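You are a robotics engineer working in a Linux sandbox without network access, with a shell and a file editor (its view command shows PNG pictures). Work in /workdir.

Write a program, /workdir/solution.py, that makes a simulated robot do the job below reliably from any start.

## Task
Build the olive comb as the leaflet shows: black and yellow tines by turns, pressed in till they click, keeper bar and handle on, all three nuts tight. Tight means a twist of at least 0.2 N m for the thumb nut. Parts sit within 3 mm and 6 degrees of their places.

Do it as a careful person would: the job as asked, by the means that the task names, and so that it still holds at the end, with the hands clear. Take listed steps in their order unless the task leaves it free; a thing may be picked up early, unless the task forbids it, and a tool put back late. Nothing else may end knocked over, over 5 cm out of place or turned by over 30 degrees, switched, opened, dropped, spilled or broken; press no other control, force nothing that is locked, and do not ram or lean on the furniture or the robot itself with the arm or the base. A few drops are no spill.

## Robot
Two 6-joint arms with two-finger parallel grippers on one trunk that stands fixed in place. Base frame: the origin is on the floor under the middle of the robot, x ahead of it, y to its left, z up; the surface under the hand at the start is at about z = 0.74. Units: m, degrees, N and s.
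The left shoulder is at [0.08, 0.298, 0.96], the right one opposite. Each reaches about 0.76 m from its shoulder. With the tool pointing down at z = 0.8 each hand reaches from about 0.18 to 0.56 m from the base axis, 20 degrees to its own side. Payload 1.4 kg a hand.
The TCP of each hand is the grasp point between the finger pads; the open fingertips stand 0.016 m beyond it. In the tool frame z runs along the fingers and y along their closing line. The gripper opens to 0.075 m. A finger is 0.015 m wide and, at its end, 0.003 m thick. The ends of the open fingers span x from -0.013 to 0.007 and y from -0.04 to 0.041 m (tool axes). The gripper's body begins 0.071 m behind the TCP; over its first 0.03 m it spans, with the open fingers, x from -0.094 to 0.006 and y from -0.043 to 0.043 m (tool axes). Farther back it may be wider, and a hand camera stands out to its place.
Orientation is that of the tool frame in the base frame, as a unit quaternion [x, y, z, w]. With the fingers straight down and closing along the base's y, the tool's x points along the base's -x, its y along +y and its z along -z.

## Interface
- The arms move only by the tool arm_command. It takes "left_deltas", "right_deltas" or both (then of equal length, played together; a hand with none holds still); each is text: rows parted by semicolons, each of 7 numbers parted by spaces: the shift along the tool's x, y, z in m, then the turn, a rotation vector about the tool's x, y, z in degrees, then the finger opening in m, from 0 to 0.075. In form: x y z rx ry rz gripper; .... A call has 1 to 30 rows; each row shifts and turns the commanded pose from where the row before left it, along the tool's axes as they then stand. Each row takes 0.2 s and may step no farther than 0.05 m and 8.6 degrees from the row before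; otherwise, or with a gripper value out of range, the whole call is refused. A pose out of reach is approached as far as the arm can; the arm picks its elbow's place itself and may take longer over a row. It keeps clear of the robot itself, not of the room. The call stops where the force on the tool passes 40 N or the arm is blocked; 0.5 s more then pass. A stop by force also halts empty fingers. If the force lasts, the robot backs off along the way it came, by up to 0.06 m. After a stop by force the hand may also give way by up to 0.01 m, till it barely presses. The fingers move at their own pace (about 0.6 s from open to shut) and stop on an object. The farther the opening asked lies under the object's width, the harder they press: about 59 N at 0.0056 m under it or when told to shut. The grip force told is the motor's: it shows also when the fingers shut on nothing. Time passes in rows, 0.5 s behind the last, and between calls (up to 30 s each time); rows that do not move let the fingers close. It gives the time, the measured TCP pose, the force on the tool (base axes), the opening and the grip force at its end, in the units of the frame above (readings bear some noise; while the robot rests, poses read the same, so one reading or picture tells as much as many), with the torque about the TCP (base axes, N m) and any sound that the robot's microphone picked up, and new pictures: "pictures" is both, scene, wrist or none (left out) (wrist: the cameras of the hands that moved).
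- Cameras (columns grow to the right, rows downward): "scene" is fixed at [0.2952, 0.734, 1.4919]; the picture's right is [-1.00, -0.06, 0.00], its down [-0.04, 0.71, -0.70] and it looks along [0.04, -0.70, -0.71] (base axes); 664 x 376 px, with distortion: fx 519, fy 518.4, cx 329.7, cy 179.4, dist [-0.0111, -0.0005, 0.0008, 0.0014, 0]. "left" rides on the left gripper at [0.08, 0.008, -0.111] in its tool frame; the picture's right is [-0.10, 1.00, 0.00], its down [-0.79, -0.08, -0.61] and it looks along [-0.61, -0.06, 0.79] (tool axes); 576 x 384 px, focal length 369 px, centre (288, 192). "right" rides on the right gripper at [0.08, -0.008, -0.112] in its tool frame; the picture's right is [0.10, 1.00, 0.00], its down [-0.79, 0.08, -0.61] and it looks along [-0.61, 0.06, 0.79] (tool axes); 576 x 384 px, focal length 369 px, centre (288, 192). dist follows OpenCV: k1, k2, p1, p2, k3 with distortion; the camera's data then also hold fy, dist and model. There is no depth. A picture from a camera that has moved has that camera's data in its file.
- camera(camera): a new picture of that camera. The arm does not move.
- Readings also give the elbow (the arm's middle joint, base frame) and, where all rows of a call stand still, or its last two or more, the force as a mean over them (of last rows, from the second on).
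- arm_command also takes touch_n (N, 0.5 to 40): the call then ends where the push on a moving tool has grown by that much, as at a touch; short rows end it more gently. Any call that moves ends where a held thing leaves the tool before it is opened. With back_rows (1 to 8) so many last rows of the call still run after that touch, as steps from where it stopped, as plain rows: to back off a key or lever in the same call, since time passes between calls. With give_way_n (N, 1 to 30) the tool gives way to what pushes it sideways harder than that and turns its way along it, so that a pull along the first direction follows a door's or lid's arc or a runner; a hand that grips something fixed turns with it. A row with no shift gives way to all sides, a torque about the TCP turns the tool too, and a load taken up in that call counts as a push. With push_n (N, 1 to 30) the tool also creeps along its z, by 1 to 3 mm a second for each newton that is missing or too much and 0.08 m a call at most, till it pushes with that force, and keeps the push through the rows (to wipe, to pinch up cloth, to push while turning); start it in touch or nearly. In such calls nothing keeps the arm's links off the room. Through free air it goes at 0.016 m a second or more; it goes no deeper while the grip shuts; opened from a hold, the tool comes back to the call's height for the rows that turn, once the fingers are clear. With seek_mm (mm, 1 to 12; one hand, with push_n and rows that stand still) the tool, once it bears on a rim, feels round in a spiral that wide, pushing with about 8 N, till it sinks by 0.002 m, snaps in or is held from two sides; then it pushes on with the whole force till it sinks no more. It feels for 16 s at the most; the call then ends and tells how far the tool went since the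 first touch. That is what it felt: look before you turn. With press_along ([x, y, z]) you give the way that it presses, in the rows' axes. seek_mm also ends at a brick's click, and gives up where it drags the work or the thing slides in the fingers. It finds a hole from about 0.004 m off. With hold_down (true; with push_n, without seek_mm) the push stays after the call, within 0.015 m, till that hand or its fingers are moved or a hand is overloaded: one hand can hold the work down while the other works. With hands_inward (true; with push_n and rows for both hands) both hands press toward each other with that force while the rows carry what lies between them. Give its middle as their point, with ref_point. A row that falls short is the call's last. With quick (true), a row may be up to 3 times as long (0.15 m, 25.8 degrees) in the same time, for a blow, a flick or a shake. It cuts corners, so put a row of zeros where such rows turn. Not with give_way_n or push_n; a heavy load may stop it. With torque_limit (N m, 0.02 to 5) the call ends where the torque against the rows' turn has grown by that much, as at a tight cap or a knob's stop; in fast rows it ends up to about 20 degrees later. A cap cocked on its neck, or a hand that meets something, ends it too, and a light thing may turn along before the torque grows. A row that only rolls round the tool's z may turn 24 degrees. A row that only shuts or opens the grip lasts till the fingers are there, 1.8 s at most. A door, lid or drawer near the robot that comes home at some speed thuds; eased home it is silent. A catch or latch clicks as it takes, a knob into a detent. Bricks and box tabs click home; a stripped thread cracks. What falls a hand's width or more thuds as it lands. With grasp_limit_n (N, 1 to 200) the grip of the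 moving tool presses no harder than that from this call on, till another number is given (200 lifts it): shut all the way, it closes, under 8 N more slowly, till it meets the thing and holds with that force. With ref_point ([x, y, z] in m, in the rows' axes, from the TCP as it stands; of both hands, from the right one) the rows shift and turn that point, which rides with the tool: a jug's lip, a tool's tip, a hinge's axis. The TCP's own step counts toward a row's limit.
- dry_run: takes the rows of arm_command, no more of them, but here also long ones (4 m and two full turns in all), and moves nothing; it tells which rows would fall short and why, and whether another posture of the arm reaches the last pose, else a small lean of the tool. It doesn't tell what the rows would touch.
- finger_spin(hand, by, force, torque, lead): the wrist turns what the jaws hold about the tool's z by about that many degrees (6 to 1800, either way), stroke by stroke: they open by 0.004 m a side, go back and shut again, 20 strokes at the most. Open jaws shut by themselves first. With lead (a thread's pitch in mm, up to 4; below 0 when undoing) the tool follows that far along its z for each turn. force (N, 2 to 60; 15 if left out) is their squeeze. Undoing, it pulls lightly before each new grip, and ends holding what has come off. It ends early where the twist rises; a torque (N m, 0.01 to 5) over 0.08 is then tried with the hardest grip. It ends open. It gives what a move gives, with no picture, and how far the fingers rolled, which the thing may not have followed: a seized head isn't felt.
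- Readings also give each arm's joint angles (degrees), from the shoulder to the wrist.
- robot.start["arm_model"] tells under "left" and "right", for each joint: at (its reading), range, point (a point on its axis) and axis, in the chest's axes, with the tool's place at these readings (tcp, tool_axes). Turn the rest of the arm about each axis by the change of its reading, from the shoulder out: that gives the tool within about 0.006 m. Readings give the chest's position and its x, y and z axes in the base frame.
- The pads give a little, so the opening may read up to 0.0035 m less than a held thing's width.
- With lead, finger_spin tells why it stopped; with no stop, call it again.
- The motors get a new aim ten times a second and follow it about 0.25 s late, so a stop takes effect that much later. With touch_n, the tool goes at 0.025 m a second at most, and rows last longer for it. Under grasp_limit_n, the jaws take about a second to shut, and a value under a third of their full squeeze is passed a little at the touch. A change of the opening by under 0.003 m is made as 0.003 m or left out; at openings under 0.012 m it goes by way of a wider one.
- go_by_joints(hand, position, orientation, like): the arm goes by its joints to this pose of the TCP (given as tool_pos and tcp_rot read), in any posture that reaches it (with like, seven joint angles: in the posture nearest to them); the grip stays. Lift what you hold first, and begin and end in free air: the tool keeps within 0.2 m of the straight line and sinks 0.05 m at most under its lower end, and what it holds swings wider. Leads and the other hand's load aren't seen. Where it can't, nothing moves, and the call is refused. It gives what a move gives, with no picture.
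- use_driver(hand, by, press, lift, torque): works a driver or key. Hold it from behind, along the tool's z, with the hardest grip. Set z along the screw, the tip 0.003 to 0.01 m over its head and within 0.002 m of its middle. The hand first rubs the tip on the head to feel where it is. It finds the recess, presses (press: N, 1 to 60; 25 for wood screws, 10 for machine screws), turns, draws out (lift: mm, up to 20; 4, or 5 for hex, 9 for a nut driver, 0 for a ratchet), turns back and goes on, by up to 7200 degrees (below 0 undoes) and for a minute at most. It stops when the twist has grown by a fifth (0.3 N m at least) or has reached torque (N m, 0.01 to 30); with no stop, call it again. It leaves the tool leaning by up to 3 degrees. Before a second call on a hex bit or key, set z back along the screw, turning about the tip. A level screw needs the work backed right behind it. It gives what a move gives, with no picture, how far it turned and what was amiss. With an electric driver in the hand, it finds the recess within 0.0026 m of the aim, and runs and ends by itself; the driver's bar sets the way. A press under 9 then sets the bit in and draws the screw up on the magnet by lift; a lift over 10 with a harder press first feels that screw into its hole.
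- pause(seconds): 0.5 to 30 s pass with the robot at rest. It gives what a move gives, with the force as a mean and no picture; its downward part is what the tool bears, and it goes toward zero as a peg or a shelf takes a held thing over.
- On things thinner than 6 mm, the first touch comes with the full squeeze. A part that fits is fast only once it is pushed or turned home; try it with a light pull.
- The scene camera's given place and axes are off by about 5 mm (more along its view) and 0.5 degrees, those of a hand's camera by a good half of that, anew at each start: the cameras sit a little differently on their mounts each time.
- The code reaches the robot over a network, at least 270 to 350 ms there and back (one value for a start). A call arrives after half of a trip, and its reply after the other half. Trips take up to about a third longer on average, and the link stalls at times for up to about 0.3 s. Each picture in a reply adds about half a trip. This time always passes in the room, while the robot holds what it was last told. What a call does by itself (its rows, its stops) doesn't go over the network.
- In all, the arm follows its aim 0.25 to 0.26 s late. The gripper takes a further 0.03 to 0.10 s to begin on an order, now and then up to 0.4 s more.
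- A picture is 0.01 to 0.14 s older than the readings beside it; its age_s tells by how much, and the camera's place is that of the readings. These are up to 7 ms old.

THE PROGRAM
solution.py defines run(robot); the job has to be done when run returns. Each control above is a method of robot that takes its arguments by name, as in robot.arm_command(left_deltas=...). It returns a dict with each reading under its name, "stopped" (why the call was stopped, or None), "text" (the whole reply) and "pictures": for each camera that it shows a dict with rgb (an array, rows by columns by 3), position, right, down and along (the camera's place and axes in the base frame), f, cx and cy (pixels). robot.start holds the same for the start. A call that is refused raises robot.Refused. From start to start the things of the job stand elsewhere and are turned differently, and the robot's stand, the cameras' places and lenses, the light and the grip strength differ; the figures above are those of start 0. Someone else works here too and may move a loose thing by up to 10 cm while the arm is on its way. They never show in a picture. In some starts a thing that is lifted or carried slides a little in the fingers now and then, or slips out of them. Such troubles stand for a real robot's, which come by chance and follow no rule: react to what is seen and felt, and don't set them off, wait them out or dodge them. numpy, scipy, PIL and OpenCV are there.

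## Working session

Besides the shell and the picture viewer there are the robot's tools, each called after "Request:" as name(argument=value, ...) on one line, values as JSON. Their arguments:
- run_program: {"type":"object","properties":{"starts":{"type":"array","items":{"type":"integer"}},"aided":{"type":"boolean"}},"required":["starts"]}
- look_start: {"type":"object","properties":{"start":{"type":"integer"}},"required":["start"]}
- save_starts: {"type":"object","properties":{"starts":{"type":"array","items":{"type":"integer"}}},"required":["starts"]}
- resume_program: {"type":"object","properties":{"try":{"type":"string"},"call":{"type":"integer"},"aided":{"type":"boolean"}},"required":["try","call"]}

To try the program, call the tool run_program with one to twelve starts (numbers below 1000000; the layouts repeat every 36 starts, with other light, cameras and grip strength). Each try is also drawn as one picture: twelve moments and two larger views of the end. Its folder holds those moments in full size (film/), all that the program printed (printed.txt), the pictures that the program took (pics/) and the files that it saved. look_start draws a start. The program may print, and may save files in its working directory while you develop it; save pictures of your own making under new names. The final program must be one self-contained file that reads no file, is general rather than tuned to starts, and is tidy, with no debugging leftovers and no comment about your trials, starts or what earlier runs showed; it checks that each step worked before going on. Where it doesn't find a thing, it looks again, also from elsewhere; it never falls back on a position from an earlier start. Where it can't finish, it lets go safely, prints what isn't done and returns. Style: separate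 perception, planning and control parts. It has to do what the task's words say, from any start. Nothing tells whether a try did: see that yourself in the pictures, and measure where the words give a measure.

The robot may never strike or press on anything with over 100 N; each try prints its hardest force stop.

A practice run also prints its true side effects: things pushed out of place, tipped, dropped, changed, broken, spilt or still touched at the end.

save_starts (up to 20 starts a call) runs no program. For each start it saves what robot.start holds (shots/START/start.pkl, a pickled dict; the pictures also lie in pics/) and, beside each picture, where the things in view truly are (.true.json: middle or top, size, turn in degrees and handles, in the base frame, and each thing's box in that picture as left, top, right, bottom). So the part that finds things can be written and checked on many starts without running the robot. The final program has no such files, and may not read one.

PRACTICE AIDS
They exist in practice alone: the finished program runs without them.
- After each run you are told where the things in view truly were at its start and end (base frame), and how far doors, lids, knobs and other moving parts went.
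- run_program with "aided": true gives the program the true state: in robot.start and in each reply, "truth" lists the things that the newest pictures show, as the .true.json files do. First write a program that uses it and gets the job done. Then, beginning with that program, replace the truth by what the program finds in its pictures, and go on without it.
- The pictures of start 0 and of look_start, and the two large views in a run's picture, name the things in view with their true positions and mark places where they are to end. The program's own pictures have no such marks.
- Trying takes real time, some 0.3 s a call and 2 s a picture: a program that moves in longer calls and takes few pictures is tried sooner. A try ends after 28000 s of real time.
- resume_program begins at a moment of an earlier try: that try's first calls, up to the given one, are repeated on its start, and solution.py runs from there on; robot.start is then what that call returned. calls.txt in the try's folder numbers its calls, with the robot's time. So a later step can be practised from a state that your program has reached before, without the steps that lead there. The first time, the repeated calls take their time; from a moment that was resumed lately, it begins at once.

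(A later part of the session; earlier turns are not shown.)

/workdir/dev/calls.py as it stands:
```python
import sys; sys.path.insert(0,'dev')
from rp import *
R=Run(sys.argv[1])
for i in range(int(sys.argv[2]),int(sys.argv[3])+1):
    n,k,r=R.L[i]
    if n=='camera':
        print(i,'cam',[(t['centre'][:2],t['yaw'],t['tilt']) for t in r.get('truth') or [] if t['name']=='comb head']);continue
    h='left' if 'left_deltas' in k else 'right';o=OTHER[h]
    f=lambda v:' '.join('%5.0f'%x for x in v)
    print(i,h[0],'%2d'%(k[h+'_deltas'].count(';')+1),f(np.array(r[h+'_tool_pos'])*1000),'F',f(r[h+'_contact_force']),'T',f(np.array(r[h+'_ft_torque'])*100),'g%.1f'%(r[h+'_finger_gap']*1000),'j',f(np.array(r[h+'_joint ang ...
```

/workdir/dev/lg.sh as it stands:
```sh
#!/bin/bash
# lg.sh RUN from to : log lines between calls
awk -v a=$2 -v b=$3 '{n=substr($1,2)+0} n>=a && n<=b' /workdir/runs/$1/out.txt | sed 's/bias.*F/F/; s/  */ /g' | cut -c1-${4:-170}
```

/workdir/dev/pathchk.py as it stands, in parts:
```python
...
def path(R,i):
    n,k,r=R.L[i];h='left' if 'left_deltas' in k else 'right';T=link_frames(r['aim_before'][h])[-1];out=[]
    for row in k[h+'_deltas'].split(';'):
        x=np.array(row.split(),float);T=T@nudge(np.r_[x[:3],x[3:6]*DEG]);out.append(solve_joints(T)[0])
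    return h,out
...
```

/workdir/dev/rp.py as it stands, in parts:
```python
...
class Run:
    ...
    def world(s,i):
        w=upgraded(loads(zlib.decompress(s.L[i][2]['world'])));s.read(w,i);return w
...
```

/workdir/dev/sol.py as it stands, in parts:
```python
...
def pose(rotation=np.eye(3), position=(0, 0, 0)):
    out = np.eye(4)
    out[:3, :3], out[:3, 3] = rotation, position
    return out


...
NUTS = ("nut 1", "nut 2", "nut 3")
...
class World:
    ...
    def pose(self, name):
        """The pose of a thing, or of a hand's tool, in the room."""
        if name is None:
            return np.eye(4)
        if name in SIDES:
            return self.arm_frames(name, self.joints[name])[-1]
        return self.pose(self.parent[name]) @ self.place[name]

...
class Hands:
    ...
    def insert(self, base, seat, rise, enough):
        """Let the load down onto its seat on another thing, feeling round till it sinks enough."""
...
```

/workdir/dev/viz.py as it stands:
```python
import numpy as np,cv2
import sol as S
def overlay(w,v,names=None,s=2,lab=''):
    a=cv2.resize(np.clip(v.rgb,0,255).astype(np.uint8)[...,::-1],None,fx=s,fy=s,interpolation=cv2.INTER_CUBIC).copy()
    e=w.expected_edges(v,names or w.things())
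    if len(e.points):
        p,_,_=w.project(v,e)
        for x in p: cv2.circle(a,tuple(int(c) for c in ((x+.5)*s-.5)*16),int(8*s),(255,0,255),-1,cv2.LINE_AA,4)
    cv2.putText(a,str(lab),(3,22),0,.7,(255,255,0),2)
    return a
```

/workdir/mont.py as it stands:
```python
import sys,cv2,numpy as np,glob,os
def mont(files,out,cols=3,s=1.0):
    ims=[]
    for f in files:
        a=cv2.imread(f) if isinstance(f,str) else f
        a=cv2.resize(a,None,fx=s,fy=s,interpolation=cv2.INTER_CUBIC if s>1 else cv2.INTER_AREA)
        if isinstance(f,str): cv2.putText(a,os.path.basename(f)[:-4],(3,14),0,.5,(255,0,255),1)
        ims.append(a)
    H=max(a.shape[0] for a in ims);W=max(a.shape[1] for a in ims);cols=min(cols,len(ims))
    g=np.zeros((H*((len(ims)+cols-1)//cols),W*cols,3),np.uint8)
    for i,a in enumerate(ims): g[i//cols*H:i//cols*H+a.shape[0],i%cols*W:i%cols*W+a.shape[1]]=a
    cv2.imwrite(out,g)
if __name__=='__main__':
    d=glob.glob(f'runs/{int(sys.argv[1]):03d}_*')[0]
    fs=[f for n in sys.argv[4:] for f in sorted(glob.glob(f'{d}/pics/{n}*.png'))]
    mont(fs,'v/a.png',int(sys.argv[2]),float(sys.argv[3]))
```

```bash
cd /workdir && export OMP_NUM_THREADS=1; sh dev/lg.sh 046_start743 587 612 170; python dev/calls.py 046_start743 594 598 | cut -c1-260;  python dev/rp.py 046_start743 3 0.8 591 593 599 602 604 606 | cut -c1-10
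```

```text
[587 1417] track left head True 294/332 [5.7 0.7 0. ] [ 0. 0. -3.6] arm [-2.3 4.9 -0.2]
[587 1417] HEIGHT nut 2 0.54 34/34 [([0.412, 0.031, 0.789], -65.0, 0)]
[587 1417] < sits True
[587 1417] SNAP nut 1
[587 1417] stretch [0. 0. 0. 0. 0. 0.] [0. 0. 0. 0. 0. 0.]
[587 1417] PLAN (3 ((head (0.518 -0.077 -140)) (head (0.513 -0.107 -40)))) cpu 10.04
[587 1417] > move head (0.518 -0.077 -140)
[587 1417] > review right [ 0.52 -0.08 0.74]
[588 1433] travel l [ 200. 500. 1000.] lean 0 miss [-5.8 0.6 -0.6] F [1.9, 1.6, 1.0] gap 35.6
[589 1438] travel r [ 449. -114. 924.] lean 12 miss [-2.3 -2. -6. ] F [-2.4, -1.6, -0.4] gap 14.2
[590 1438] track right handle True 65/66 [-0.1 -0.1 0. ] [ 0. -0. 0.] arm [ 0.5 -0.1 0.2]
[590 1438] track right nut 1 None 0/0 0/0 [0. 0. 0.] [-0. 0. -0.] arm [0. 0. 0.]
[590 1438] track right nut 3 None 8/8 [-0. 0. 0.] [-0. -0. 0.] arm [0. 0. 0.]
[590 1438] > take head (1 9 0)
[591 1443] travel r [491. -93. 829.] lean 10 miss [-1.2 -2.3 -0.1] F [-3.5, 0.1, -0.9] gap 14.2
[592 1443] track right head True 446/480 [ 1.2 -2.4 -0. ] [-0. 0. 0.1] arm [-1.5 2.8 0.4]
[593 1446] travel r [505. -89. 793.] lean 10 miss [-0.7 1.8 1.4] F [0.9, 1.5, 1.4] gap 48.2
[594 1446] track right head True 377/471 389/471 [0.1 0. 0. ] [ 0. -0. -0.] arm [-0.2 0.2 -0.2]
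[595 1450] travel r [505. -89. 760.] lean 10 miss [-0.5 0.9 -0.1] F [-0.6, 0.9, 0.7] gap 48.2
[596 1452] > set_down (0.518 -0.077 -140)
[597 1457] TEXT stopped in row 16 (right hand): the held thing left the tool; the commanded pose is now the measured one 
[597 1457] TROUBLE the head is not where it was ['arrange', 'move', 'set_down', 'travel', 'follow', 'play', 'mind_load']
[597 1457] SNAP trouble597
[597 1457] stretch [0. 0. 0. 0. 0. 0.] [0. 0. 0. 0. 0. 0.]
[597 1457] > find_again head
[598 1462] travel r [ 416. -163. 964.] lean 0 miss [-0.8 1. -1. ] F [3.6, 1.9, 0.2] gap 0.0
[599 1462] recognise right head False 73/600 246/607 205/603 [0. 0. 0.] [0. 0. 0.] arm [0. 0. 0.]
[599 1462] track right head False 13/493 31/499 [0. 0. 0.] [0. 0. 0.] arm [0. 0. 0.]
[599 1462] > find head (v) None
[600 1472] travel r [ 416. -148. 927.] lean 0 miss [ 0.4 -0.6 0.5] F [-4.4, -2.7, -0.1] gap 0.0
[601 1472] recognise right head False 259/685 263/683 [0. 0. 0.] [0. 0. 0.] arm [0. 0. 0.]
[602 1480] travel r [ 200. -500. 1000.] lean 0 miss [ 0.7 -1.5 -0.1] F [2.0, -1.4, 1.6] gap 0.0
[604 1486] travel r [ 411. -152. 927.] lean 0 miss [-1.4 -1.5 0.3] F [-3.8, -2.6, -1.4] gap 0.0
[605 1486] recognise right head False 214/683 249/687 [0. 0. 0.] [0. 0. 0.] arm [0. 0. 0.]
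[606 1493] travel r [ 249. -316. 1002.] lean 0 miss [0.7 0.1 1.9] F [3.4, 1.2, 1.5] gap 0.0
[608 1500] travel r [ 386. -468. 983.] lean 12 miss [ 0.2 0.3 -1.9] F [-1.7, 1.4, -0.2] gap 0.0
[610 1507] travel r [ 426. -209. 983.] lean 12 miss [-0.3 -0.8 0.1] F [-2.7, -0.9, -0.9] gap 0.0
[612 1514] travel r [ 415. -147. 927.] lean 0 miss [0.1 0.8 1.3] F [-3.7, -3.3, -0.8] gap 0.0
594 cam [([0.468, -0.104], 99.0, 0)]
595 r  9   504   -96   761 F    -1     1     1 T    -5     6     1 g48.2 j    46    92    15 |   195   482  1002 F     1     1     1
596 r  2   504   -96   761 F    -2    -0     0 T   -21    -3    -2 g31.7 j    46    92    15 |   195   482  1002 F     1     1     1
597 r 30   486   -80   819 F    -1    -2     1 T    -1     1     2 g0.0 j    59    86   -37 |   196   482  1002 F    -0    -0     0
598 r 17   414  -170   963 F     4     2     0 T     1     1    -1 g0.0 j    81    89    -2 |   196   482  1002 F     1     1     0
[0, 2, 5, Traceback (most recent call last):
  File "/workdir/dev/rp.py", line 42, in <module>
    R=Run(sys.argv[1]);print(R.P);show([R.bgr(int(i)) for i in sys.argv[4:]],int(sys.argv[2]),float(sys.argv[3]))
                                        ~~~~~^^^^^^^^
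  File "/workdir/dev/rp.py", line 29, in bgr
    a=np.ascontiguousarray(s.pic(i,c)[1]['rgb'][...,::-1]).copy();cv2.putText(a,str(i),(3,22),0,.7,(255,255,0),2);return a
                           ~~~~~^^^^^
  File "/workdir/dev/rp.py", line 25, in pic
    r=s.L[i][2];c=c or list(r['pictures'])[0];p=dict(r['pictures'][c])
                       ~~~~~~~~~~~~~~~~~~~^^^
IndexError: list index out of range
```

```bash
cd /workdir && cat src/c_perception.py
```

```text
# =============================================================================================
# Perception: pictures
# =============================================================================================

def ramp(values, low, high):
    return np.clip((values - low) / (high - low), 0, 1)


def sample(image, pixels):
    """The image at a two-dimensional array of pixel places."""
    pixels = pixels.astype(np.float32)
    return cv2.remap(image, pixels[..., 0], pixels[..., 1], cv2.INTER_LINEAR,
                     borderMode=cv2.BORDER_REPLICATE)


class View:
    """One picture, with a map for each look, and masks of what the camera's own hand hides and of
    what hand and load cover."""

    def __init__(self, camera, picture):
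        self.camera = camera
        self.focal = np.array([picture["f"], picture.get("fy", picture["f"])])
        self.centre = np.array([picture["cx"], picture["cy"]]) - 0.5
        rgb = np.asarray(picture["rgb"], np.float32)
        if picture.get("dist") is not None:
            lens = np.c_[np.diag([*self.focal, 1])[:, :2], [*self.centre, 1]]
            rgb = cv2.undistort(rgb, lens, np.asarray(picture["dist"], float))
        self.rgb = cv2.GaussianBlur(rgb, (0, 0), 0.6)
        self.hidden, self.covered = np.zeros((2, *rgb.shape[:2]), np.uint8)
        self.eye = self.colour = self.maps = None

    def pixels(self, points):
        """Where points, given in the camera's frame, show."""
        return points[..., :2] / np.maximum(points[..., 2:], 1e-3) * self.focal + self.centre

    def lookup(self, image, pixels, outside=0):
        """The image at the nearest pixels, and `outside` near and beyond its rim."""
        size = np.array(image.shape[1::-1])
        inside = ((pixels > 2) & (pixels < size - 3)).all(-1)
        index = np.clip(pixels + 0.5, 0, size - 1).astype(int)
        return np.where(inside, image[index[..., 1], index[..., 0]], outside)

    def shows(self, pixels):
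        return self.lookup(self.hidden, pixels, 1) == 0

    def paint(self, mask, polygon):
        cv2.fillPoly(mask, [self.pixels(polygon).clip(-5000, 5000).round().astype(np.int32)], 1)

    def hide_fingers(self, mount, gap):
        finger = np.vstack([[0.006, 0.033, -0.075], FINGER_OUTLINE, [-0.075, 0.002, -0.065]])
        slides = np.array(rectangle(0.007, -0.2, -0.05, 0.05, -0.062))
        for polygon in (*((finger + [0, gap / 2, 0]) * [1, s, 1] for s in (1, -1)), slides):
            self.paint(self.hidden, apply(inverse(mount), polygon))
        self.hidden = cv2.dilate(self.hidden, np.ones((7, 7), np.uint8))
        self.covered |= self.hidden

    def cover(self, shape, in_camera):
        for solid in shape.solids:
            corners = apply(in_camera, solid.corners)
            rim = cv2.convexHull(self.pixels(corners).astype(np.float32), returnPoints=False)
            self.paint(self.covered, corners[rim.ravel()])

    def classify(self, eye):
        """Balance the colours on the table's top, and work out the map of each look."""
        self.eye = eye
        spots = np.array(grid(np.arange(0.3, 0.75, 0.01), np.arange(-0.55, 0.45, 0.01), [TABLE_Z]))
        pixels = self.pixels(apply(inverse(eye), spots))
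        pixels = pixels[self.shows(pixels)].astype(int)
        seen = self.rgb[pixels[:, 1], pixels[:, 0]]
        if len(seen) < 100:
            seen = self.rgb[::6, ::6].reshape(-1, 3)
        pale = (seen.max(1) > 85) & (seen.max(1) < 248) & (seen.min(1) > 0.5 * seen.max(1))
        self.colour = self.rgb / np.maximum(np.median(seen[pale] if pale.any() else seen, 0), 1)
        red, green, blue = cv2.split(self.colour)
        total, top = red + green + blue + 0.15, self.colour.max(2)
        redness, yellowness = (red - green) / total, (green - blue) / total
        greenness = (green - np.maximum(red, 0.7 * red + 0.3 * blue)) / np.minimum(total, 1.8)
        glare = ramp(self.rgb[..., 1], 170, 225)      # washes colours out
        self.maps = {
            ORANGE: ramp(redness, 0.08, 0.28),
            GREEN: ramp(greenness, 0.03 - 0.01 * glare, 0.14 - 0.08 * glare),
            YELLOW: ramp(yellowness, 0.14, 0.3) * ramp(redness, 0.2, 0.12),
            BLACK: ramp(top, 0.75, 0.3),
            METAL: ramp(-yellowness, 0.01, 0.04) * ramp(top, 0.6, 0.85),
            WOOD: ramp(redness + yellowness, 0.02, 0.12) * ramp(redness, 0.22, 0.14),
            REDDISH: ramp(redness, 0.03, 0.11),
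            BRIGHT: ramp(blue, 0, 2),
            DARK: ramp(top, 1.5, 0),
            CREASE: total / 3,
        }

    def shows_table(self, spots):
        """For those of these spots that are in view, whether they have the table's colour."""
        pixels = self.pixels(apply(inverse(self.eye), spots))
        colours = sample(self.colour, pixels[None])[0][self.shows(pixels)]
        return colours.min(1) > np.maximum(0.6, 0.86 * colours.max(1))

    def find_edges(self, pixels, normals, looks, reach):
        """How far along its normal each expected edge shows, and whether it does at all."""
        steps = np.arange(-reach.max() - 2, reach.max() + 2.01, 0.5)
        lines = pixels[:, None] + normals[:, None] * steps[:, None]
        profile = np.zeros(lines.shape[:2])
        for look in np.unique(looks):
            profile[looks == look] = sample(self.maps[look], lines[looks == look])
        fall = -7 * gaussian_filter1d(profile, 2, axis=1, order=1, mode="nearest")
        fall[looks == CREASE] = abs(fall[looks == CREASE])
        fall *= ((fall >= np.roll(fall, 1, 1)) & (fall > np.roll(fall, -1, 1))
                 & (abs(steps) <= reach[:, None]) & self.shows(lines))
        best = (fall / (1 + (steps / reach[:, None])**2)).argmax(1)
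        found = fall[np.arange(len(best)), best] > 0.15

        fine = np.arange(-2.5, 2.51, 0.25)
        places = steps[best][:, None] + fine
        colours = sample(self.colour, pixels[:, None] + normals[:, None] * places[..., None])
        contrast = colours[:, -3:].mean(1) - colours[:, :3].mean(1)
        slope = np.clip(np.diff((colours * contrast[:, None]).sum(2), axis=1), 0, None)**2 + 1e-12
        return (slope * (places[:, 1:] - 0.125)).sum(1) / slope.sum(1), found

    def colour_score(self, probes, poses):
        """How well the colours agree with a thing's probes, for each of its possible poses."""
        in_camera = (inverse(self.eye) @ poses).astype(np.float32)
        score = np.zeros(len(poses))
        for points, look, weight in probes:
            pixels = self.pixels(apply(in_camera, points.astype(np.float32)))
            doubt = 0.3 if weight > 0 else 0.1
            image = np.where(self.covered, doubt, self.maps[look])
            score += weight * self.lookup(image, pixels, doubt).mean(1)
        return score / sum(weight for _, _, weight in probes if weight > 0)


def fit_mount(side, shots):
    """The camera's pose on its hand, from the outline of the fingers in (view, gap) pairs."""
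    counts = [14, 8, 3, 5, 14]
    piece = np.repeat(np.arange(len(counts)), counts)
    share = np.concatenate([(np.arange(n) + 1.5) / (n + 2) for n in counts])[:, None]
    greys = [view.rgb.mean(2) for view, _ in shots]

    def outline(error, view, gap):
        to_camera = inverse(CAMERA_MOUNT[side] @ nudge(error))
        pixels, normals = [], []
        for s in (1, -1):
            corners = view.pixels(apply(to_camera, (FINGER_OUTLINE + [0, gap / 2, 0]) * [1, s, 1]))
            along = np.diff(corners, axis=0)[piece]
            pixels.append(corners[piece] + share * along)
            normals.append(s * unit(along[:, ::-1] * [-1, 1]))
        return np.vstack(pixels), np.vstack(normals)

    def contrast(error):
        total = 0.0
        for (view, gap), grey in zip(shots, greys):
            pixels, normals = outline(error, view, gap)
            inside, outside = sample(grey, np.array([pixels - 3 * normals, pixels + 3 * normals]))
            total += np.clip(outside - inside, -50, 50).sum()
        return total

    across = np.arange(-7, 7.1, 1.0)
    error = max((np.r_[np.array(offset) * MM, 0, 0, 0]
                 for offset in grid(across, across, range(-9, 10, 3))), key=contrast)
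    prior = np.diag(1 / np.array([4 * MM] * 3 + [0.25 * DEG] * 3)**2)
    for reach in (6, 5, 4, 3, 3, 3):
        steps = np.arange(-reach, reach + 0.01, 0.25)
        stiffness, pull = prior.copy(), -prior @ error
        for (view, gap), grey in zip(shots, greys):
            pixels, normals = outline(error, view, gap)
            rise = np.diff(sample(grey, pixels[:, None] + normals[:, None] * steps[:, None]))
            crest = np.clip(rise - rise.max(1, keepdims=True) / 2, 0, None) + 1e-9
            miss = crest @ (steps[1:] - 0.125) / crest.sum(1)
            weight = (rise.max(1) > 3) / (1 + (4 * miss / reach)**2)**2
            slopes = np.array([((outline(error + step, view, gap)[0] - pixels) * normals).sum(1)
                               for step in np.eye(6) * 1e-5]) / 1e-5
            stiffness += (slopes * weight) @ slopes.T
            pull += (slopes * weight) @ miss
        error = error + np.linalg.solve(stiffness, pull)
    return CAMERA_MOUNT[side] @ nudge(error)


# =============================================================================================
# Perception: what is where
# =============================================================================================

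def spread(across, up, tilt, yaw):
    """Standard deviations of a pose, given in millimetres and degrees."""
    return np.array([across * MM, across * MM, up * MM, tilt * DEG, tilt * DEG, yaw * DEG])


# What an arm's readings may be off by: its base, its joints' zeros, what is added to these as the
# arm stretches, its sag, its tool, a rest that holds only near the present posture, and the play in
# its first joint.
BASE, ZEROS, STRETCH, SAG, TOOL, LOCAL, PLAY = (
    slice(*ends) for ends in itertools.pairwise((0, 6, 12, 18, 20, 26, 32, 33)))
ARM_SPREAD = np.r_[spread(12, 6, 1, 0.3), np.array([0.5, 1, 1, 3.5, 2.5, 3]) * DEG,
                   np.array([1.2, 0.8, 1, 0.8, 0.3, 0.3]) * DEG, [0.1 * DEG] * 2,
                   spread(1.5, 1.5, 0.3, 0.3), spread(0.7, 0.7, 0.15, 0.15), 0.09 * DEG]
BACKLASH = 0.08 * DEG


@dataclass
class Edges:
    """Expected edge points, each in the frame of the thing that owns it."""
    owners: np.ndarray
    points: np.ndarray
    outward: np.ndarray
    looks: np.ndarray
    slack: np.ndarray           # pixels by which the true edge may differ from its drawing


@dataclass
class Match:
    """How many of a thing's edge points were in view, and how many of them showed."""
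    expected: int = 0
    shown: int = 0

    def __add__(self, other):
        return Match(self.expected + other.expected, self.shown + other.shown)

    @property
    def share(self):
        return self.shown / max(self.expected, 1)


class World:
    """A Kalman filter over the poses of the things and the errors of arms and cameras.

    A thing's pose counts from its parent: a hand, another thing, or None for the room.
    """

    def __init__(self, scene_picture):
        axes = [scene_picture[key] for key in ("right", "down", "along")]
        self.scene_as_told = from_axes(axes, scene_picture["position"])
        self.mount = dict(CAMERA_MOUNT)
        self.joints, self.gap, self.block = {}, {}, {}
        self.table = None       # two corners of what is known to be table
        self.mishaps = []       # tool poses that did not work out
        size = 0
        for name in (*SIDES, "scene", *SHAPES):
            self.block[name] = size + np.arange(len(ARM_SPREAD) if name in SIDES else 6)
            size += len(self.block[name])
        self.covariance = np.zeros((size, size))
        self.start_over()

    def start_over(self):
        self.parent, self.place = {}, {}
        self.errors = {side: np.zeros(len(ARM_SPREAD)) for side in SIDES}
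        self.covariance *= 0
        for side in SIDES:
            self.loosen(side, ARM_SPREAD)
        self.put("scene", self.scene_as_told, spread(5, 10, 0.5, 0.5))

    def fork(self):
        """A copy to try things on."""
        return copy.deepcopy(self)

    def adopt(self, other):
        self.__dict__.update(other.fork().__dict__)

    # ---- things

    def things(self):
        return [name for name in SHAPES if name in self.place]

    def loose_parts(self):
        """The parts that lie about, and have still to go onto the head."""
        return [name for name in self.things()
                if self.parent[name] is None and name not in ("head", "rack", "leaflet")]

    def family(self, name):
        """The thing, or hand, and all that rides on it."""
        riders = [other for other in self.things() if self.parent[other] == name]
        return [name] + [member for rider in riders for member in self.family(rider)]

    def put(self, name, place, deviations=np.zeros(6), parent=None):
        self.parent[name], self.place[name] = parent, place
        self.covariance[self.block[name]] = self.covariance[:, self.block[name]] = 0
        self.loosen(name, deviations)

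    def loosen(self, name, deviations):
        block = self.block[name]
        self.covariance[block, block] += deviations**2

    def loosen_about(self, name, frame, deviations):
        """Allow for shifts along, and turns about, the axes of a frame in the room."""
        slopes = np.linalg.solve(frame_twists(self.pose(name)), frame_twists(frame)) * deviations
        self.covariance[np.ix_(self.block[name], self.block[name])] += slopes @ slopes.T

    def jostle(self, name, deviations):
        """Allow for shifts and turns of a thing on the table."""
        self.loosen_about(name, shift(*self.pose(name)[:3, 3]),
                          deviations * [1, 1, 1, 1, 1, name not in NUTS])

    def clasp(self, name, side, hold, deviations):
        """Let a thing ride in a hand, whose pads centre it and square it to their faces."""
        off = self.relative(name, side) @ hold
        in_hand = shift(off[0, 3], 0, off[2, 3]) @ turn(y=rotation_vector(off)[1]) @ inverse(hold)
        self.put(name, in_hand, parent=side)
        self.loosen_about(name, self.pose(side), deviations)

    def held(self, side):
        """The thing in a hand, or None."""
        return next((name for name in self.things() if self.parent[name] == side), None)

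    def forget(self, name):
        for member in self.family(name):
            self.place.pop(member, None)
            self.parent.pop(member, None)

    def pose(self, name):
        """The pose of a thing, or of a hand's tool, in the room."""
        if name is None:
            return np.eye(4)
        if name in SIDES:
            return self.arm_frames(name, self.joints[name])[-1]
        return self.pose(self.parent[name]) @ self.place[name]

    def relative(self, name, frame):
        return inverse(self.pose(frame)) @ self.pose(name)

    def shape(self, name):
        return hand_shape(round(self.gap[name] / MM)) if name in SIDES else SHAPES[name]
< truncated lines 319-373 >
        out[:, self.block[name]] = np.hstack([
            frame_twists(ARM_BASE[name] @ shift(*self.errors[name][:3])), hinges,
            hinges * stretch(self.joints[name]), hinges[:, 1:3] * sag_loads(self.joints[name]),
            tool, tool, hinges[:, :1]])
        return out

    def correct(self, change):
        for side in SIDES:
            self.errors[side] = self.errors[side] + change[self.block[side]]
        for name in self.place:
            self.place[name] = self.place[name] @ nudge(change[self.block[name]])

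    def expected_edges(self, view, names):
        """The edge points of these things that nothing hides from the view."""
        eye = self.eye(view.camera)
        spacing = (2.5 if view.camera == "scene" else 4) / view.focal[0]
        parts = []
        for name in names:
            frame, shape = self.pose(name), SHAPES[name]
            points, outward, edges = shape.outline((inverse(frame) @ eye)[:3, 3], spacing)
            parts.append((np.full(len(points), name), points, outward, shape.looks[edges],
                          shape.is_loop[edges], apply(frame, points), outward @ frame[:3, :3].T))
        columns = [np.concatenate(column) for column in zip(*parts)]
        keep = view.shows(view.pixels(apply(inverse(eye), columns[5])))
        owners, points, outward, looks, is_loop, spots, ways = (c[keep] for c in columns)
        keep = np.ones(len(spots), bool)
        distance = length(spots - eye[:3, 3])
        bodies = [(name, inverse(self.pose(name))) for name in (*self.things(), *SIDES)
                  if name != view.camera]
        for pixels in (0.3, 2.5):
            aside = pixels * distance / view.focal[0]
            beside = spots + ways * aside[:, None]
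            for name, to_body in bodies:
                share, look = self.shape(name).cast((to_body @ eye)[:3, 3], apply(to_body, beside))
                allowed = np.where(is_loop & (owners == name), 5 * MM + 2 * aside, MM + aside)
                keep &= (1 - share) * distance < allowed
                dark_on_dark = (looks == BLACK) & (name in SIDES)
                keep &= np.isinf(share) | ~((look == looks) | dark_on_dark)
        slack = np.where(looks == GREEN, NUT_LOBES, 0.15 * MM) * view.focal[0] / distance
        return Edges(owners[keep], points[keep], outward[keep], looks[keep], slack[keep])

    def project(self, view, edges):
        """The edges' pixels and normals, and how the state moves them along these normals."""
        eye = self.eye(view.camera)
        spots, ways = np.zeros_like(edges.points), np.zeros_like(edges.points)
        groups = [(str(name), edges.owners == name) for name in np.unique(edges.owners)]
        for name, own in groups:
            frame = self.pose(name)
            spots[own] = apply(frame, edges.points[own])
            ways[own] = edges.outward[own] @ frame[:3, :3].T
        seen = apply(inverse(eye), spots)
        normals = unit((ways @ eye[:3, :3])[:, :2])
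        pulls = np.c_[normals, -(normals * seen[:, :2]).sum(1) / seen[:, 2]]
        pulls = (pulls * view.focal[0] / seen[:, 2:]) @ eye[:3, :3].T
        wrenches = np.c_[pulls, np.cross(spots, pulls)]
        slopes, of_camera = np.zeros((len(spots), len(self.covariance))), self.twists(view.camera)
        for name, own in groups:
            slopes[own] = wrenches[own] @ (self.twists(name) - of_camera)
        return view.pixels(seen), normals, slopes

    def absorb(self, slopes, misses, weights, so_far):
        """One step of the iterated update. Returns the whole change and the covariance after it."""
        weighted = slopes.T * weights
        after = np.linalg.solve(np.eye(len(so_far)) + self.covariance @ (weighted @ slopes),
                                self.covariance)
        total = after @ (weighted @ (misses + slopes @ so_far))
        self.correct(total - so_far)
        return total, (after + after.T) / 2

    def fit(self, view, names, like=None):
        """Update the state from the edges of these things. Returns a Match for each of them.

        With `like`, another world, the search for the edges begins where that one has them.
        """
        matches = {name: Match() for name in names}
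        change = np.zeros(len(self.covariance))
        edges = (like or self).expected_edges(view, names)
        if len(edges.points) < 8:
            return matches
        if like:
            goal = like.project(view, edges)[0]
            for _ in range(3):
                pixels, normals, slopes = self.project(view, edges)
                change, _ = self.absorb(slopes, ((goal - pixels) * normals).sum(1),
                                        np.full(len(goal), 0.3 / len(goal)), change)
        pixels, normals, slopes = self.project(view, edges)
        doubt = np.sqrt(((slopes @ self.covariance) * slopes).sum(1).clip(0))
        widest = np.clip(3 * doubt, 3, 6 if view.camera == "scene" else 22)
        for stage, share in enumerate((1, 0.7, 0.4, 0.22, 0.1, 0)):
            if stage == 3:
                edges, old = self.expected_edges(view, names), edges
                if len(edges.points) < 8:
                    return matches
                of_thing = {name: widest[old.owners == name].max(initial=3) for name in names}
                widest = np.array([of_thing[name] for name in edges.owners])
                pixels, normals, slopes = self.project(view, edges)
            reach = 1.8 + 1.5 * edges.slack + (widest - 2) * share
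            offsets, found = view.find_edges(pixels, normals, edges.looks, reach)
            found &= (reach < 9) | ~np.isin(edges.looks, (CREASE, DARK))    # these come in rows
            goal = pixels + normals * offsets[:, None]
            for softness in (0.7, 0.4, 0.3):
                misses = ((goal - pixels) * normals).sum(1)
                weights = found / (1 + (misses / (softness * reach))**2)**2 / (0.6 * reach)**2
                change, after = self.absorb(slopes, misses, weights, change)
                pixels, normals, slopes = self.project(view, edges)
        self.covariance = after
        shown = found & (abs(((goal - pixels) * normals).sum(1)) < 1.4 + edges.slack)
        for name in names:
            own = edges.owners == name
            matches[name] = Match(int(own.sum()), int(shown[own].sum()))
        return matches


# =============================================================================================
# Perception: finding things
# =============================================================================================

WORK_AREA = ((0.15, 0.9), (-0.8, 0.65))
JUST_FOUND = spread(40, 0.1, 0.02, 15)
NUDGED = spread(8, 0, 0, 4)
TOUCHED = spread(1.5, 0, 0, 0.6)
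SEATED = spread(0.3, 0.2, 0.3, 0)
GRIPPED = np.array([0.7 * MM, 0.2 * MM, 0.7 * MM, 0.3 * DEG, 0.8 * DEG, 0.3 * DEG])
SLID = np.array([4 * MM, 0, 4 * MM, 0, 8 * DEG, 0])


def probes_of(world, name):
    """The colour probes of a thing and its riders, in the thing's frame."""
    return [(apply(world.relative(member, name), points), look, weight)
            for member in world.family(name) for points, look, weight in SHAPES[member].probes]


def likely_poses(world, view, name, area, count):
    """The poses on the table, within an area, at which the colours speak for the thing."""
    probes = probes_of(world, name)
    (points, look, _), lying = probes[0], LYING[name]
    step = 4 * MM if name in TINES else 8 * MM
    middle = apply(lying, points).mean(0)
    xs, ys = (np.arange(*span, step) for span in area)
    spots = np.array(grid(xs, ys, [TABLE_Z + middle[2]]))
    widened = cv2.dilate(np.maximum(view.maps[look], 0.45 * view.covered), np.ones((5, 5)))
    strength = view.lookup(widened, view.pixels(apply(inverse(view.eye), spots)))
    if "bar" in world.family(name)[1:]:     # the bar hides the head's middle
        strength = cv2.dilate(strength.reshape(len(xs), -1), np.ones((9, 9))).ravel()
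    order = np.argsort(-strength)[:2500]
    spots = spots[order[strength[order] > 0.4]]
    if not len(spots):
        return []
    yaw_step = (360 if name in NUTS else 6) * DEG
    about_middle = shift(-middle[0], -middle[1]) @ lying

    def score(places):
        return view.colour_score(probes, on_table(*places.T) @ about_middle)

    places = np.array([(x, y, yaw) for x, y, _ in spots for yaw in np.arange(0, 6.28, yaw_step)])
    scores = score(places)
    steps = np.array(grid(*[np.linspace(-1, 1, 5)] * 3)) * [step, step, yaw_step % (2 * np.pi)]
    found = []
    while len(found) < count and scores.max() > 0.25:
        best = places[scores.argmax()]
        scores[(length(places[:, :2] - best[:2]) < 25 * MM)
               & (abs(wrap(places[:, 2] - best[2])) < 30 * DEG)] = -1
        for scale in (1, 0.4):
            near = score(best + scale * steps)
            best = best + scale * steps[near >= near.max() - 0.01].mean(0)
        found.append((near.max(), on_table(*best) @ about_middle))
    return sorted(found, key=lambda item: -item[0])


def fitted(world, view, name, rounds, trial=None):
    """A fork of the world with a thing and its riders fitted to the view, and how they match."""
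    for _ in range(rounds):
        like, trial = trial, world.fork()
        match = sum(trial.fit(view, trial.family(name), like).values(), Match())
    return trial, match


def is_sound(name, match):
    return match.share > 0.6 and match.shown >= (10 if name in (*NUTS, *TINES) else 30)


def displacement(name, before, after):
    """How far a thing's corners have moved between two poses, at most."""
    return length(apply(after - before, SHAPES[name].corners)).max()


def miscount(world, view):
    """By how far along its row of holes the bar is mistaken, to judge by where the row ends."""
    row = np.array([shift(x) for x in np.linspace(*2 * SOCKET_X[[0, -1]], 2 * len(SOCKET_X) - 1)])
    spots = np.array(level([(0, -3.5), (0, 3.5), (0, -9), (0, 9), (-10, 0), (10, 0)], 12)) * MM
    pixels = view.pixels(apply(inverse(world.eye(view.camera)) @ world.pose("bar") @ row, spots))
    light = sample(view.colour.max(2), pixels) + 0.01
    hole = ramp(light[:, :2].mean(1) / np.median(light[:, 2:], 1), 0.9, 0.6)
    signs = (hole - 0.5) * view.shows(pixels).all(1)
    doubt = 0.15 * (SOCKET_X != 0) + 5 * abs(SOCKET_X)
    return SOCKET_X[np.argmax(np.convolve(signs, np.ones(len(SOCKET_X)), "valid") - doubt)]


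def accept(world, trial, view, name):
    world.adopt(trial)
    if name == "bar" and world.parent[name] is None:
        world.place[name] = world.place[name] @ shift(miscount(world, view))


def track(world, view, name):
    """Bring a thing's pose up to date, also if it was nudged or has slid in the fingers.

    Tells whether it shows about where it should, or None if the view leaves that open.
    """
    trial, match = fitted(world, view, name, 2)
    if match.share < 0.85:
        loose, parent = world.fork(), world.parent[name]
        if parent in SIDES:
            loose.loosen_about(name, world.pose(parent), SLID)
        else:
            loose.jostle(name, NUDGED)
        other, better = fitted(loose, view, name, 3)
        if better.share > match.share + 0.12 and better.shown > match.shown + 8:
            trial, match = other, better
    if is_sound(name, match):
        accept(world, trial, view, name)
        return True
    return False if match.expected >= 20 and match.share < 0.3 else None


def height_over_seat(world, view, name, seat):
    """How far above its seat on the head a part shows, or None if it does not show there."""
    loose, points = world.fork(), SHAPES[name].corners
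    loose.put(name, seat, SEATED + spread(0, 4, 0 if name in NUTS else 1, 0), "head")
    if name == "handle":        # it can swivel a little about its stud
        loose.loosen_about(name, loose.pose(name) @ shift(y=HANDLE_HOLE), spread(0, 0, 0, 2))
        points = np.array([[0, HANDLE_HOLE, HANDLE_STUD.seat]])
    trial, match = fitted(loose, view, name, 3)
    return apply(trial.place[name] - seat, points)[:, 2].max() if is_sound(name, match) else None


def is_taken(world, name, place):
    """Whether what shows at a place is another nut, which is known already."""
    return name in NUTS and any(length(place[:2, 3] - world.pose(nut)[:2, 3]) < 22 * MM
                                for nut in NUTS if nut != name and nut in world.place)


def candidates(world, views, name, area):
    """Likely poses of a thing on the table, the best first."""
    found = [item for view in views
             for item in likely_poses(world, view, name, area, 5 if name in NUTS else 3)]
    return [place for score, place in sorted(found, key=lambda item: -item[0])
            if score > (0.7 if name in NUTS else 0.5) and not is_taken(world, name, place)]


def recognise(world, view, name, near, unmoved=False):
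    """Search the view for a thing that lies on the table somewhere near a pose.

    If it is known to be unmoved, the place where it shows tells what the arm is off by.
    """
    fits = []
    area = near[:2, 3:] + np.array([-1, 1]) * (45 * MM if unmoved else 140 * MM)
    for place in [near, *candidates(world, [view], name, area)]:
        trial = world.fork()
        trial.put(name, place)
        trial.jostle(name, JUST_FOUND)
        trial, match = fitted(trial, view, name, 3)
        if is_sound(name, match) and not is_taken(trial, name, trial.pose(name)):
            fits.append((match.shown / (match.expected + 10) - displacement(name, near, place) / 2,
                         trial))
    if not fits:
        return False
    best = max(fits, key=lambda item: item[0])[1]
    if unmoved:
        best, match = fitted(world, view, name, 1, best)
        if not is_sound(name, match):
            return False
    accept(world, best, view, name)
    return True


def find_leaflet(world, views):
    """Note the leaflet, which faces the robot from behind the head, to keep clear of it."""
    world.put("leaflet", np.eye(4))
    area = ((world.pose("head")[0, 3], 1.1), WORK_AREA[1])
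    found = [(score, place) for view in views
             for score, place in likely_poses(world, view, "leaflet", area, 5)
             if score > 0.4 and place[0, 1] > 0.7]
    world.forget("leaflet")
    if found:
        world.put("leaflet", max(found, key=lambda item: item[0])[1])
    return bool(found)


def find_table(world, views):
    """Note how far the table reaches for sure: under all things, and beside them if it shows."""
    under = np.vstack([apply(world.pose(name), SHAPES[name].corners) for name in world.things()])
    world.table = (under[:, :2].min(0), under[:, :2].max(0))
    for corner, outward in zip(world.table, (-1, 1)):
        strip = np.array(grid(world.table[0][0] + np.arange(0.02, 0.25, 0.01),
                              corner[1] + outward * np.arange(0.1, 0.15, 0.01), [TABLE_Z]))
        bare = np.concatenate([view.shows_table(strip) for view in views])
        if len(bare) > 30 and bare.mean() > 0.75:
            corner[1] += outward * 0.11
```

```bash
cd /workdir && export OMP_NUM_THREADS=1; python dev/rp.py 046_start743 3 0.8 590 594 599 601 603 605 | cut -c1-10; python - <<'E'
import sys; sys.path.insert(0,'dev')
from rp import *
R=Run('046_start743')
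for i in (590,596,597,599,603):
    print(i,[(t['name'][:9],t['centre'],t['yaw'],t['tilt']) for t in R.L[i][2].get('truth') or [] if 'tine' not in t['name']])
w=R.world(594); print({n:(w.pose(n)[:3,3].round(3),w.parent[n]) for n in NUTS})
print(R.L[597][2]['text'][:200])
E
grep -h "left the tool" -B3 runs/0[34]*/out.txt | grep -E "> (set_down|insert|take)|left the tool" | cut -c1-100 | tail -40; grep -c "> move head" runs/04[2-6]*/out.txt runs/038*/out.txt | awk -F: '{s+=$2} END{print s, NR}'; grep -h "mind_load" runs/04[2-6]*/out.txt runs/03*/out.txt | awk '{print $5,$6}' | sort | uniq -c
```

```text
[0, 2, 5, 
590 [('comb head', [0.468, -0.104, 0.767], 99.0, 0), ('keeper ba', [0.435, -0.109, 0.774], -81.0, 0), ('comb hand', [0.534, -0.274, 0.753], 6.0, 0), ('thumb nut', [0.412, 0.031, 0.789], -65.0, 0), ('thumb nut', [0.645, -0.293, 0.748], -92.0, 0)]
596 [('comb head', [0.468, -0.104, 0.767], 99.0, 0), ('keeper ba', [0.435, -0.109, 0.774], -81.0, 0), ('comb hand', [0.534, -0.274, 0.753], 6.0, 0), ('thumb nut', [0.412, 0.032, 0.789], -65.0, 0), ('thumb nut', [0.645, -0.293, 0.748], -92.0, 0)]
597 [('comb head', [0.463, -0.117, 0.776], 147.0, 7), ('keeper ba', [0.444, -0.144, 0.786], -33.0, 7), ('comb hand', [0.534, -0.274, 0.753], 6.0, 0), ('thumb nut', [0.324, -0.065, 0.785], -17.0, 7), ('thumb nut', [0.645, -0.293, 0.748], -92.0, 0)]
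599 [('comb head', [0.463, -0.117, 0.776], 147.0, 7), ('keeper ba', [0.444, -0.144, 0.786], -33.0, 7), ('comb hand', [0.534, -0.274, 0.753], 6.0, 0), ('thumb nut', [0.324, -0.065, 0.785], -17.0, 7), ('thumb nut', [0.645, -0.293, 0.748], -92.0, 0)]
603 [('comb head', [0.463, -0.117, 0.776], 147.0, 7), ('keeper ba', [0.444, -0.144, 0.786], -33.0, 7), ('comb hand', [0.534, -0.274, 0.753], 6.0, 0), ('thumb nut', [0.324, -0.065, 0.785], -17.0, 7), ('thumb nut', [0.645, -0.293, 0.748], -92.0, 0)]
{'nut 1': (array([ 0.42, -0.49,  0.74]), None), 'nut 2': (array([0.41, 0.04, 0.78]), 'head'), 'nut 3': (array([ 0.65, -0.28,  0.74]), None)}
time: 1457.4
left_tool_pos: [0.1957, 0.4824, 1.0018]
left_tcp_rot: [-0.438, 0.899, -0.017, -0.02]
left_contact_force: [-0.5, -0.3, 0.2]
left_ft_torque: [0.0, 0.02, -0.03]
left_finger_gap: 0.0356
left_
[485 1219] > set_down (0.434 -0.100 -90)
[486 1222]   TEXT stopped in row 7 (right hand): the held thing left the tool; the commanded pose is
[315 896] > insert head (0.000 0.000 0) 0.0840 0.0090
[316 898]   TEXT stopped in row 6 (right hand): the held thing left the tool; the commanded pose is 
[762 1889] > insert head (0.000 -0.130 0) 0.0245 0.0055
[763 1892]   TEXT stopped in row 7 (right hand): the held thing left the tool; the commanded pose is
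[88 215] > set_down (0.395 0.145 -149)
[89 219]   TEXT stopped in row 14 (left hand): the held thing left the tool; the commanded pose is n
[79 193] > set_down (0.376 -0.021 180)
[80 198]   TEXT stopped in row 16 (right hand): the held thing left the tool; the commanded pose is 
[50 129] > set_down (0.282 -0.191 -100)
[51 132]   TEXT stopped in row 5 (right hand): the held thing left the tool; the commanded pose is n
[485 1236] > insert head (0.000 -0.130 0) 0.0245 0.0055
[486 1239]   TEXT stopped in row 9 (right hand): the held thing left the tool; the commanded pose is
[101 230] > insert head (0.000 0.000 0) 0.0840 0.0090
[102 234]   TEXT stopped in row 11 (left hand): the held thing left the tool; the commanded pose is 
[596 1452] > set_down (0.518 -0.077 -140)
[597 1457]   TEXT stopped in row 16 (right hand): the held thing left the tool; the commanded pose i
111 52
      3 bar is
      3 handle is
      3 head is
```

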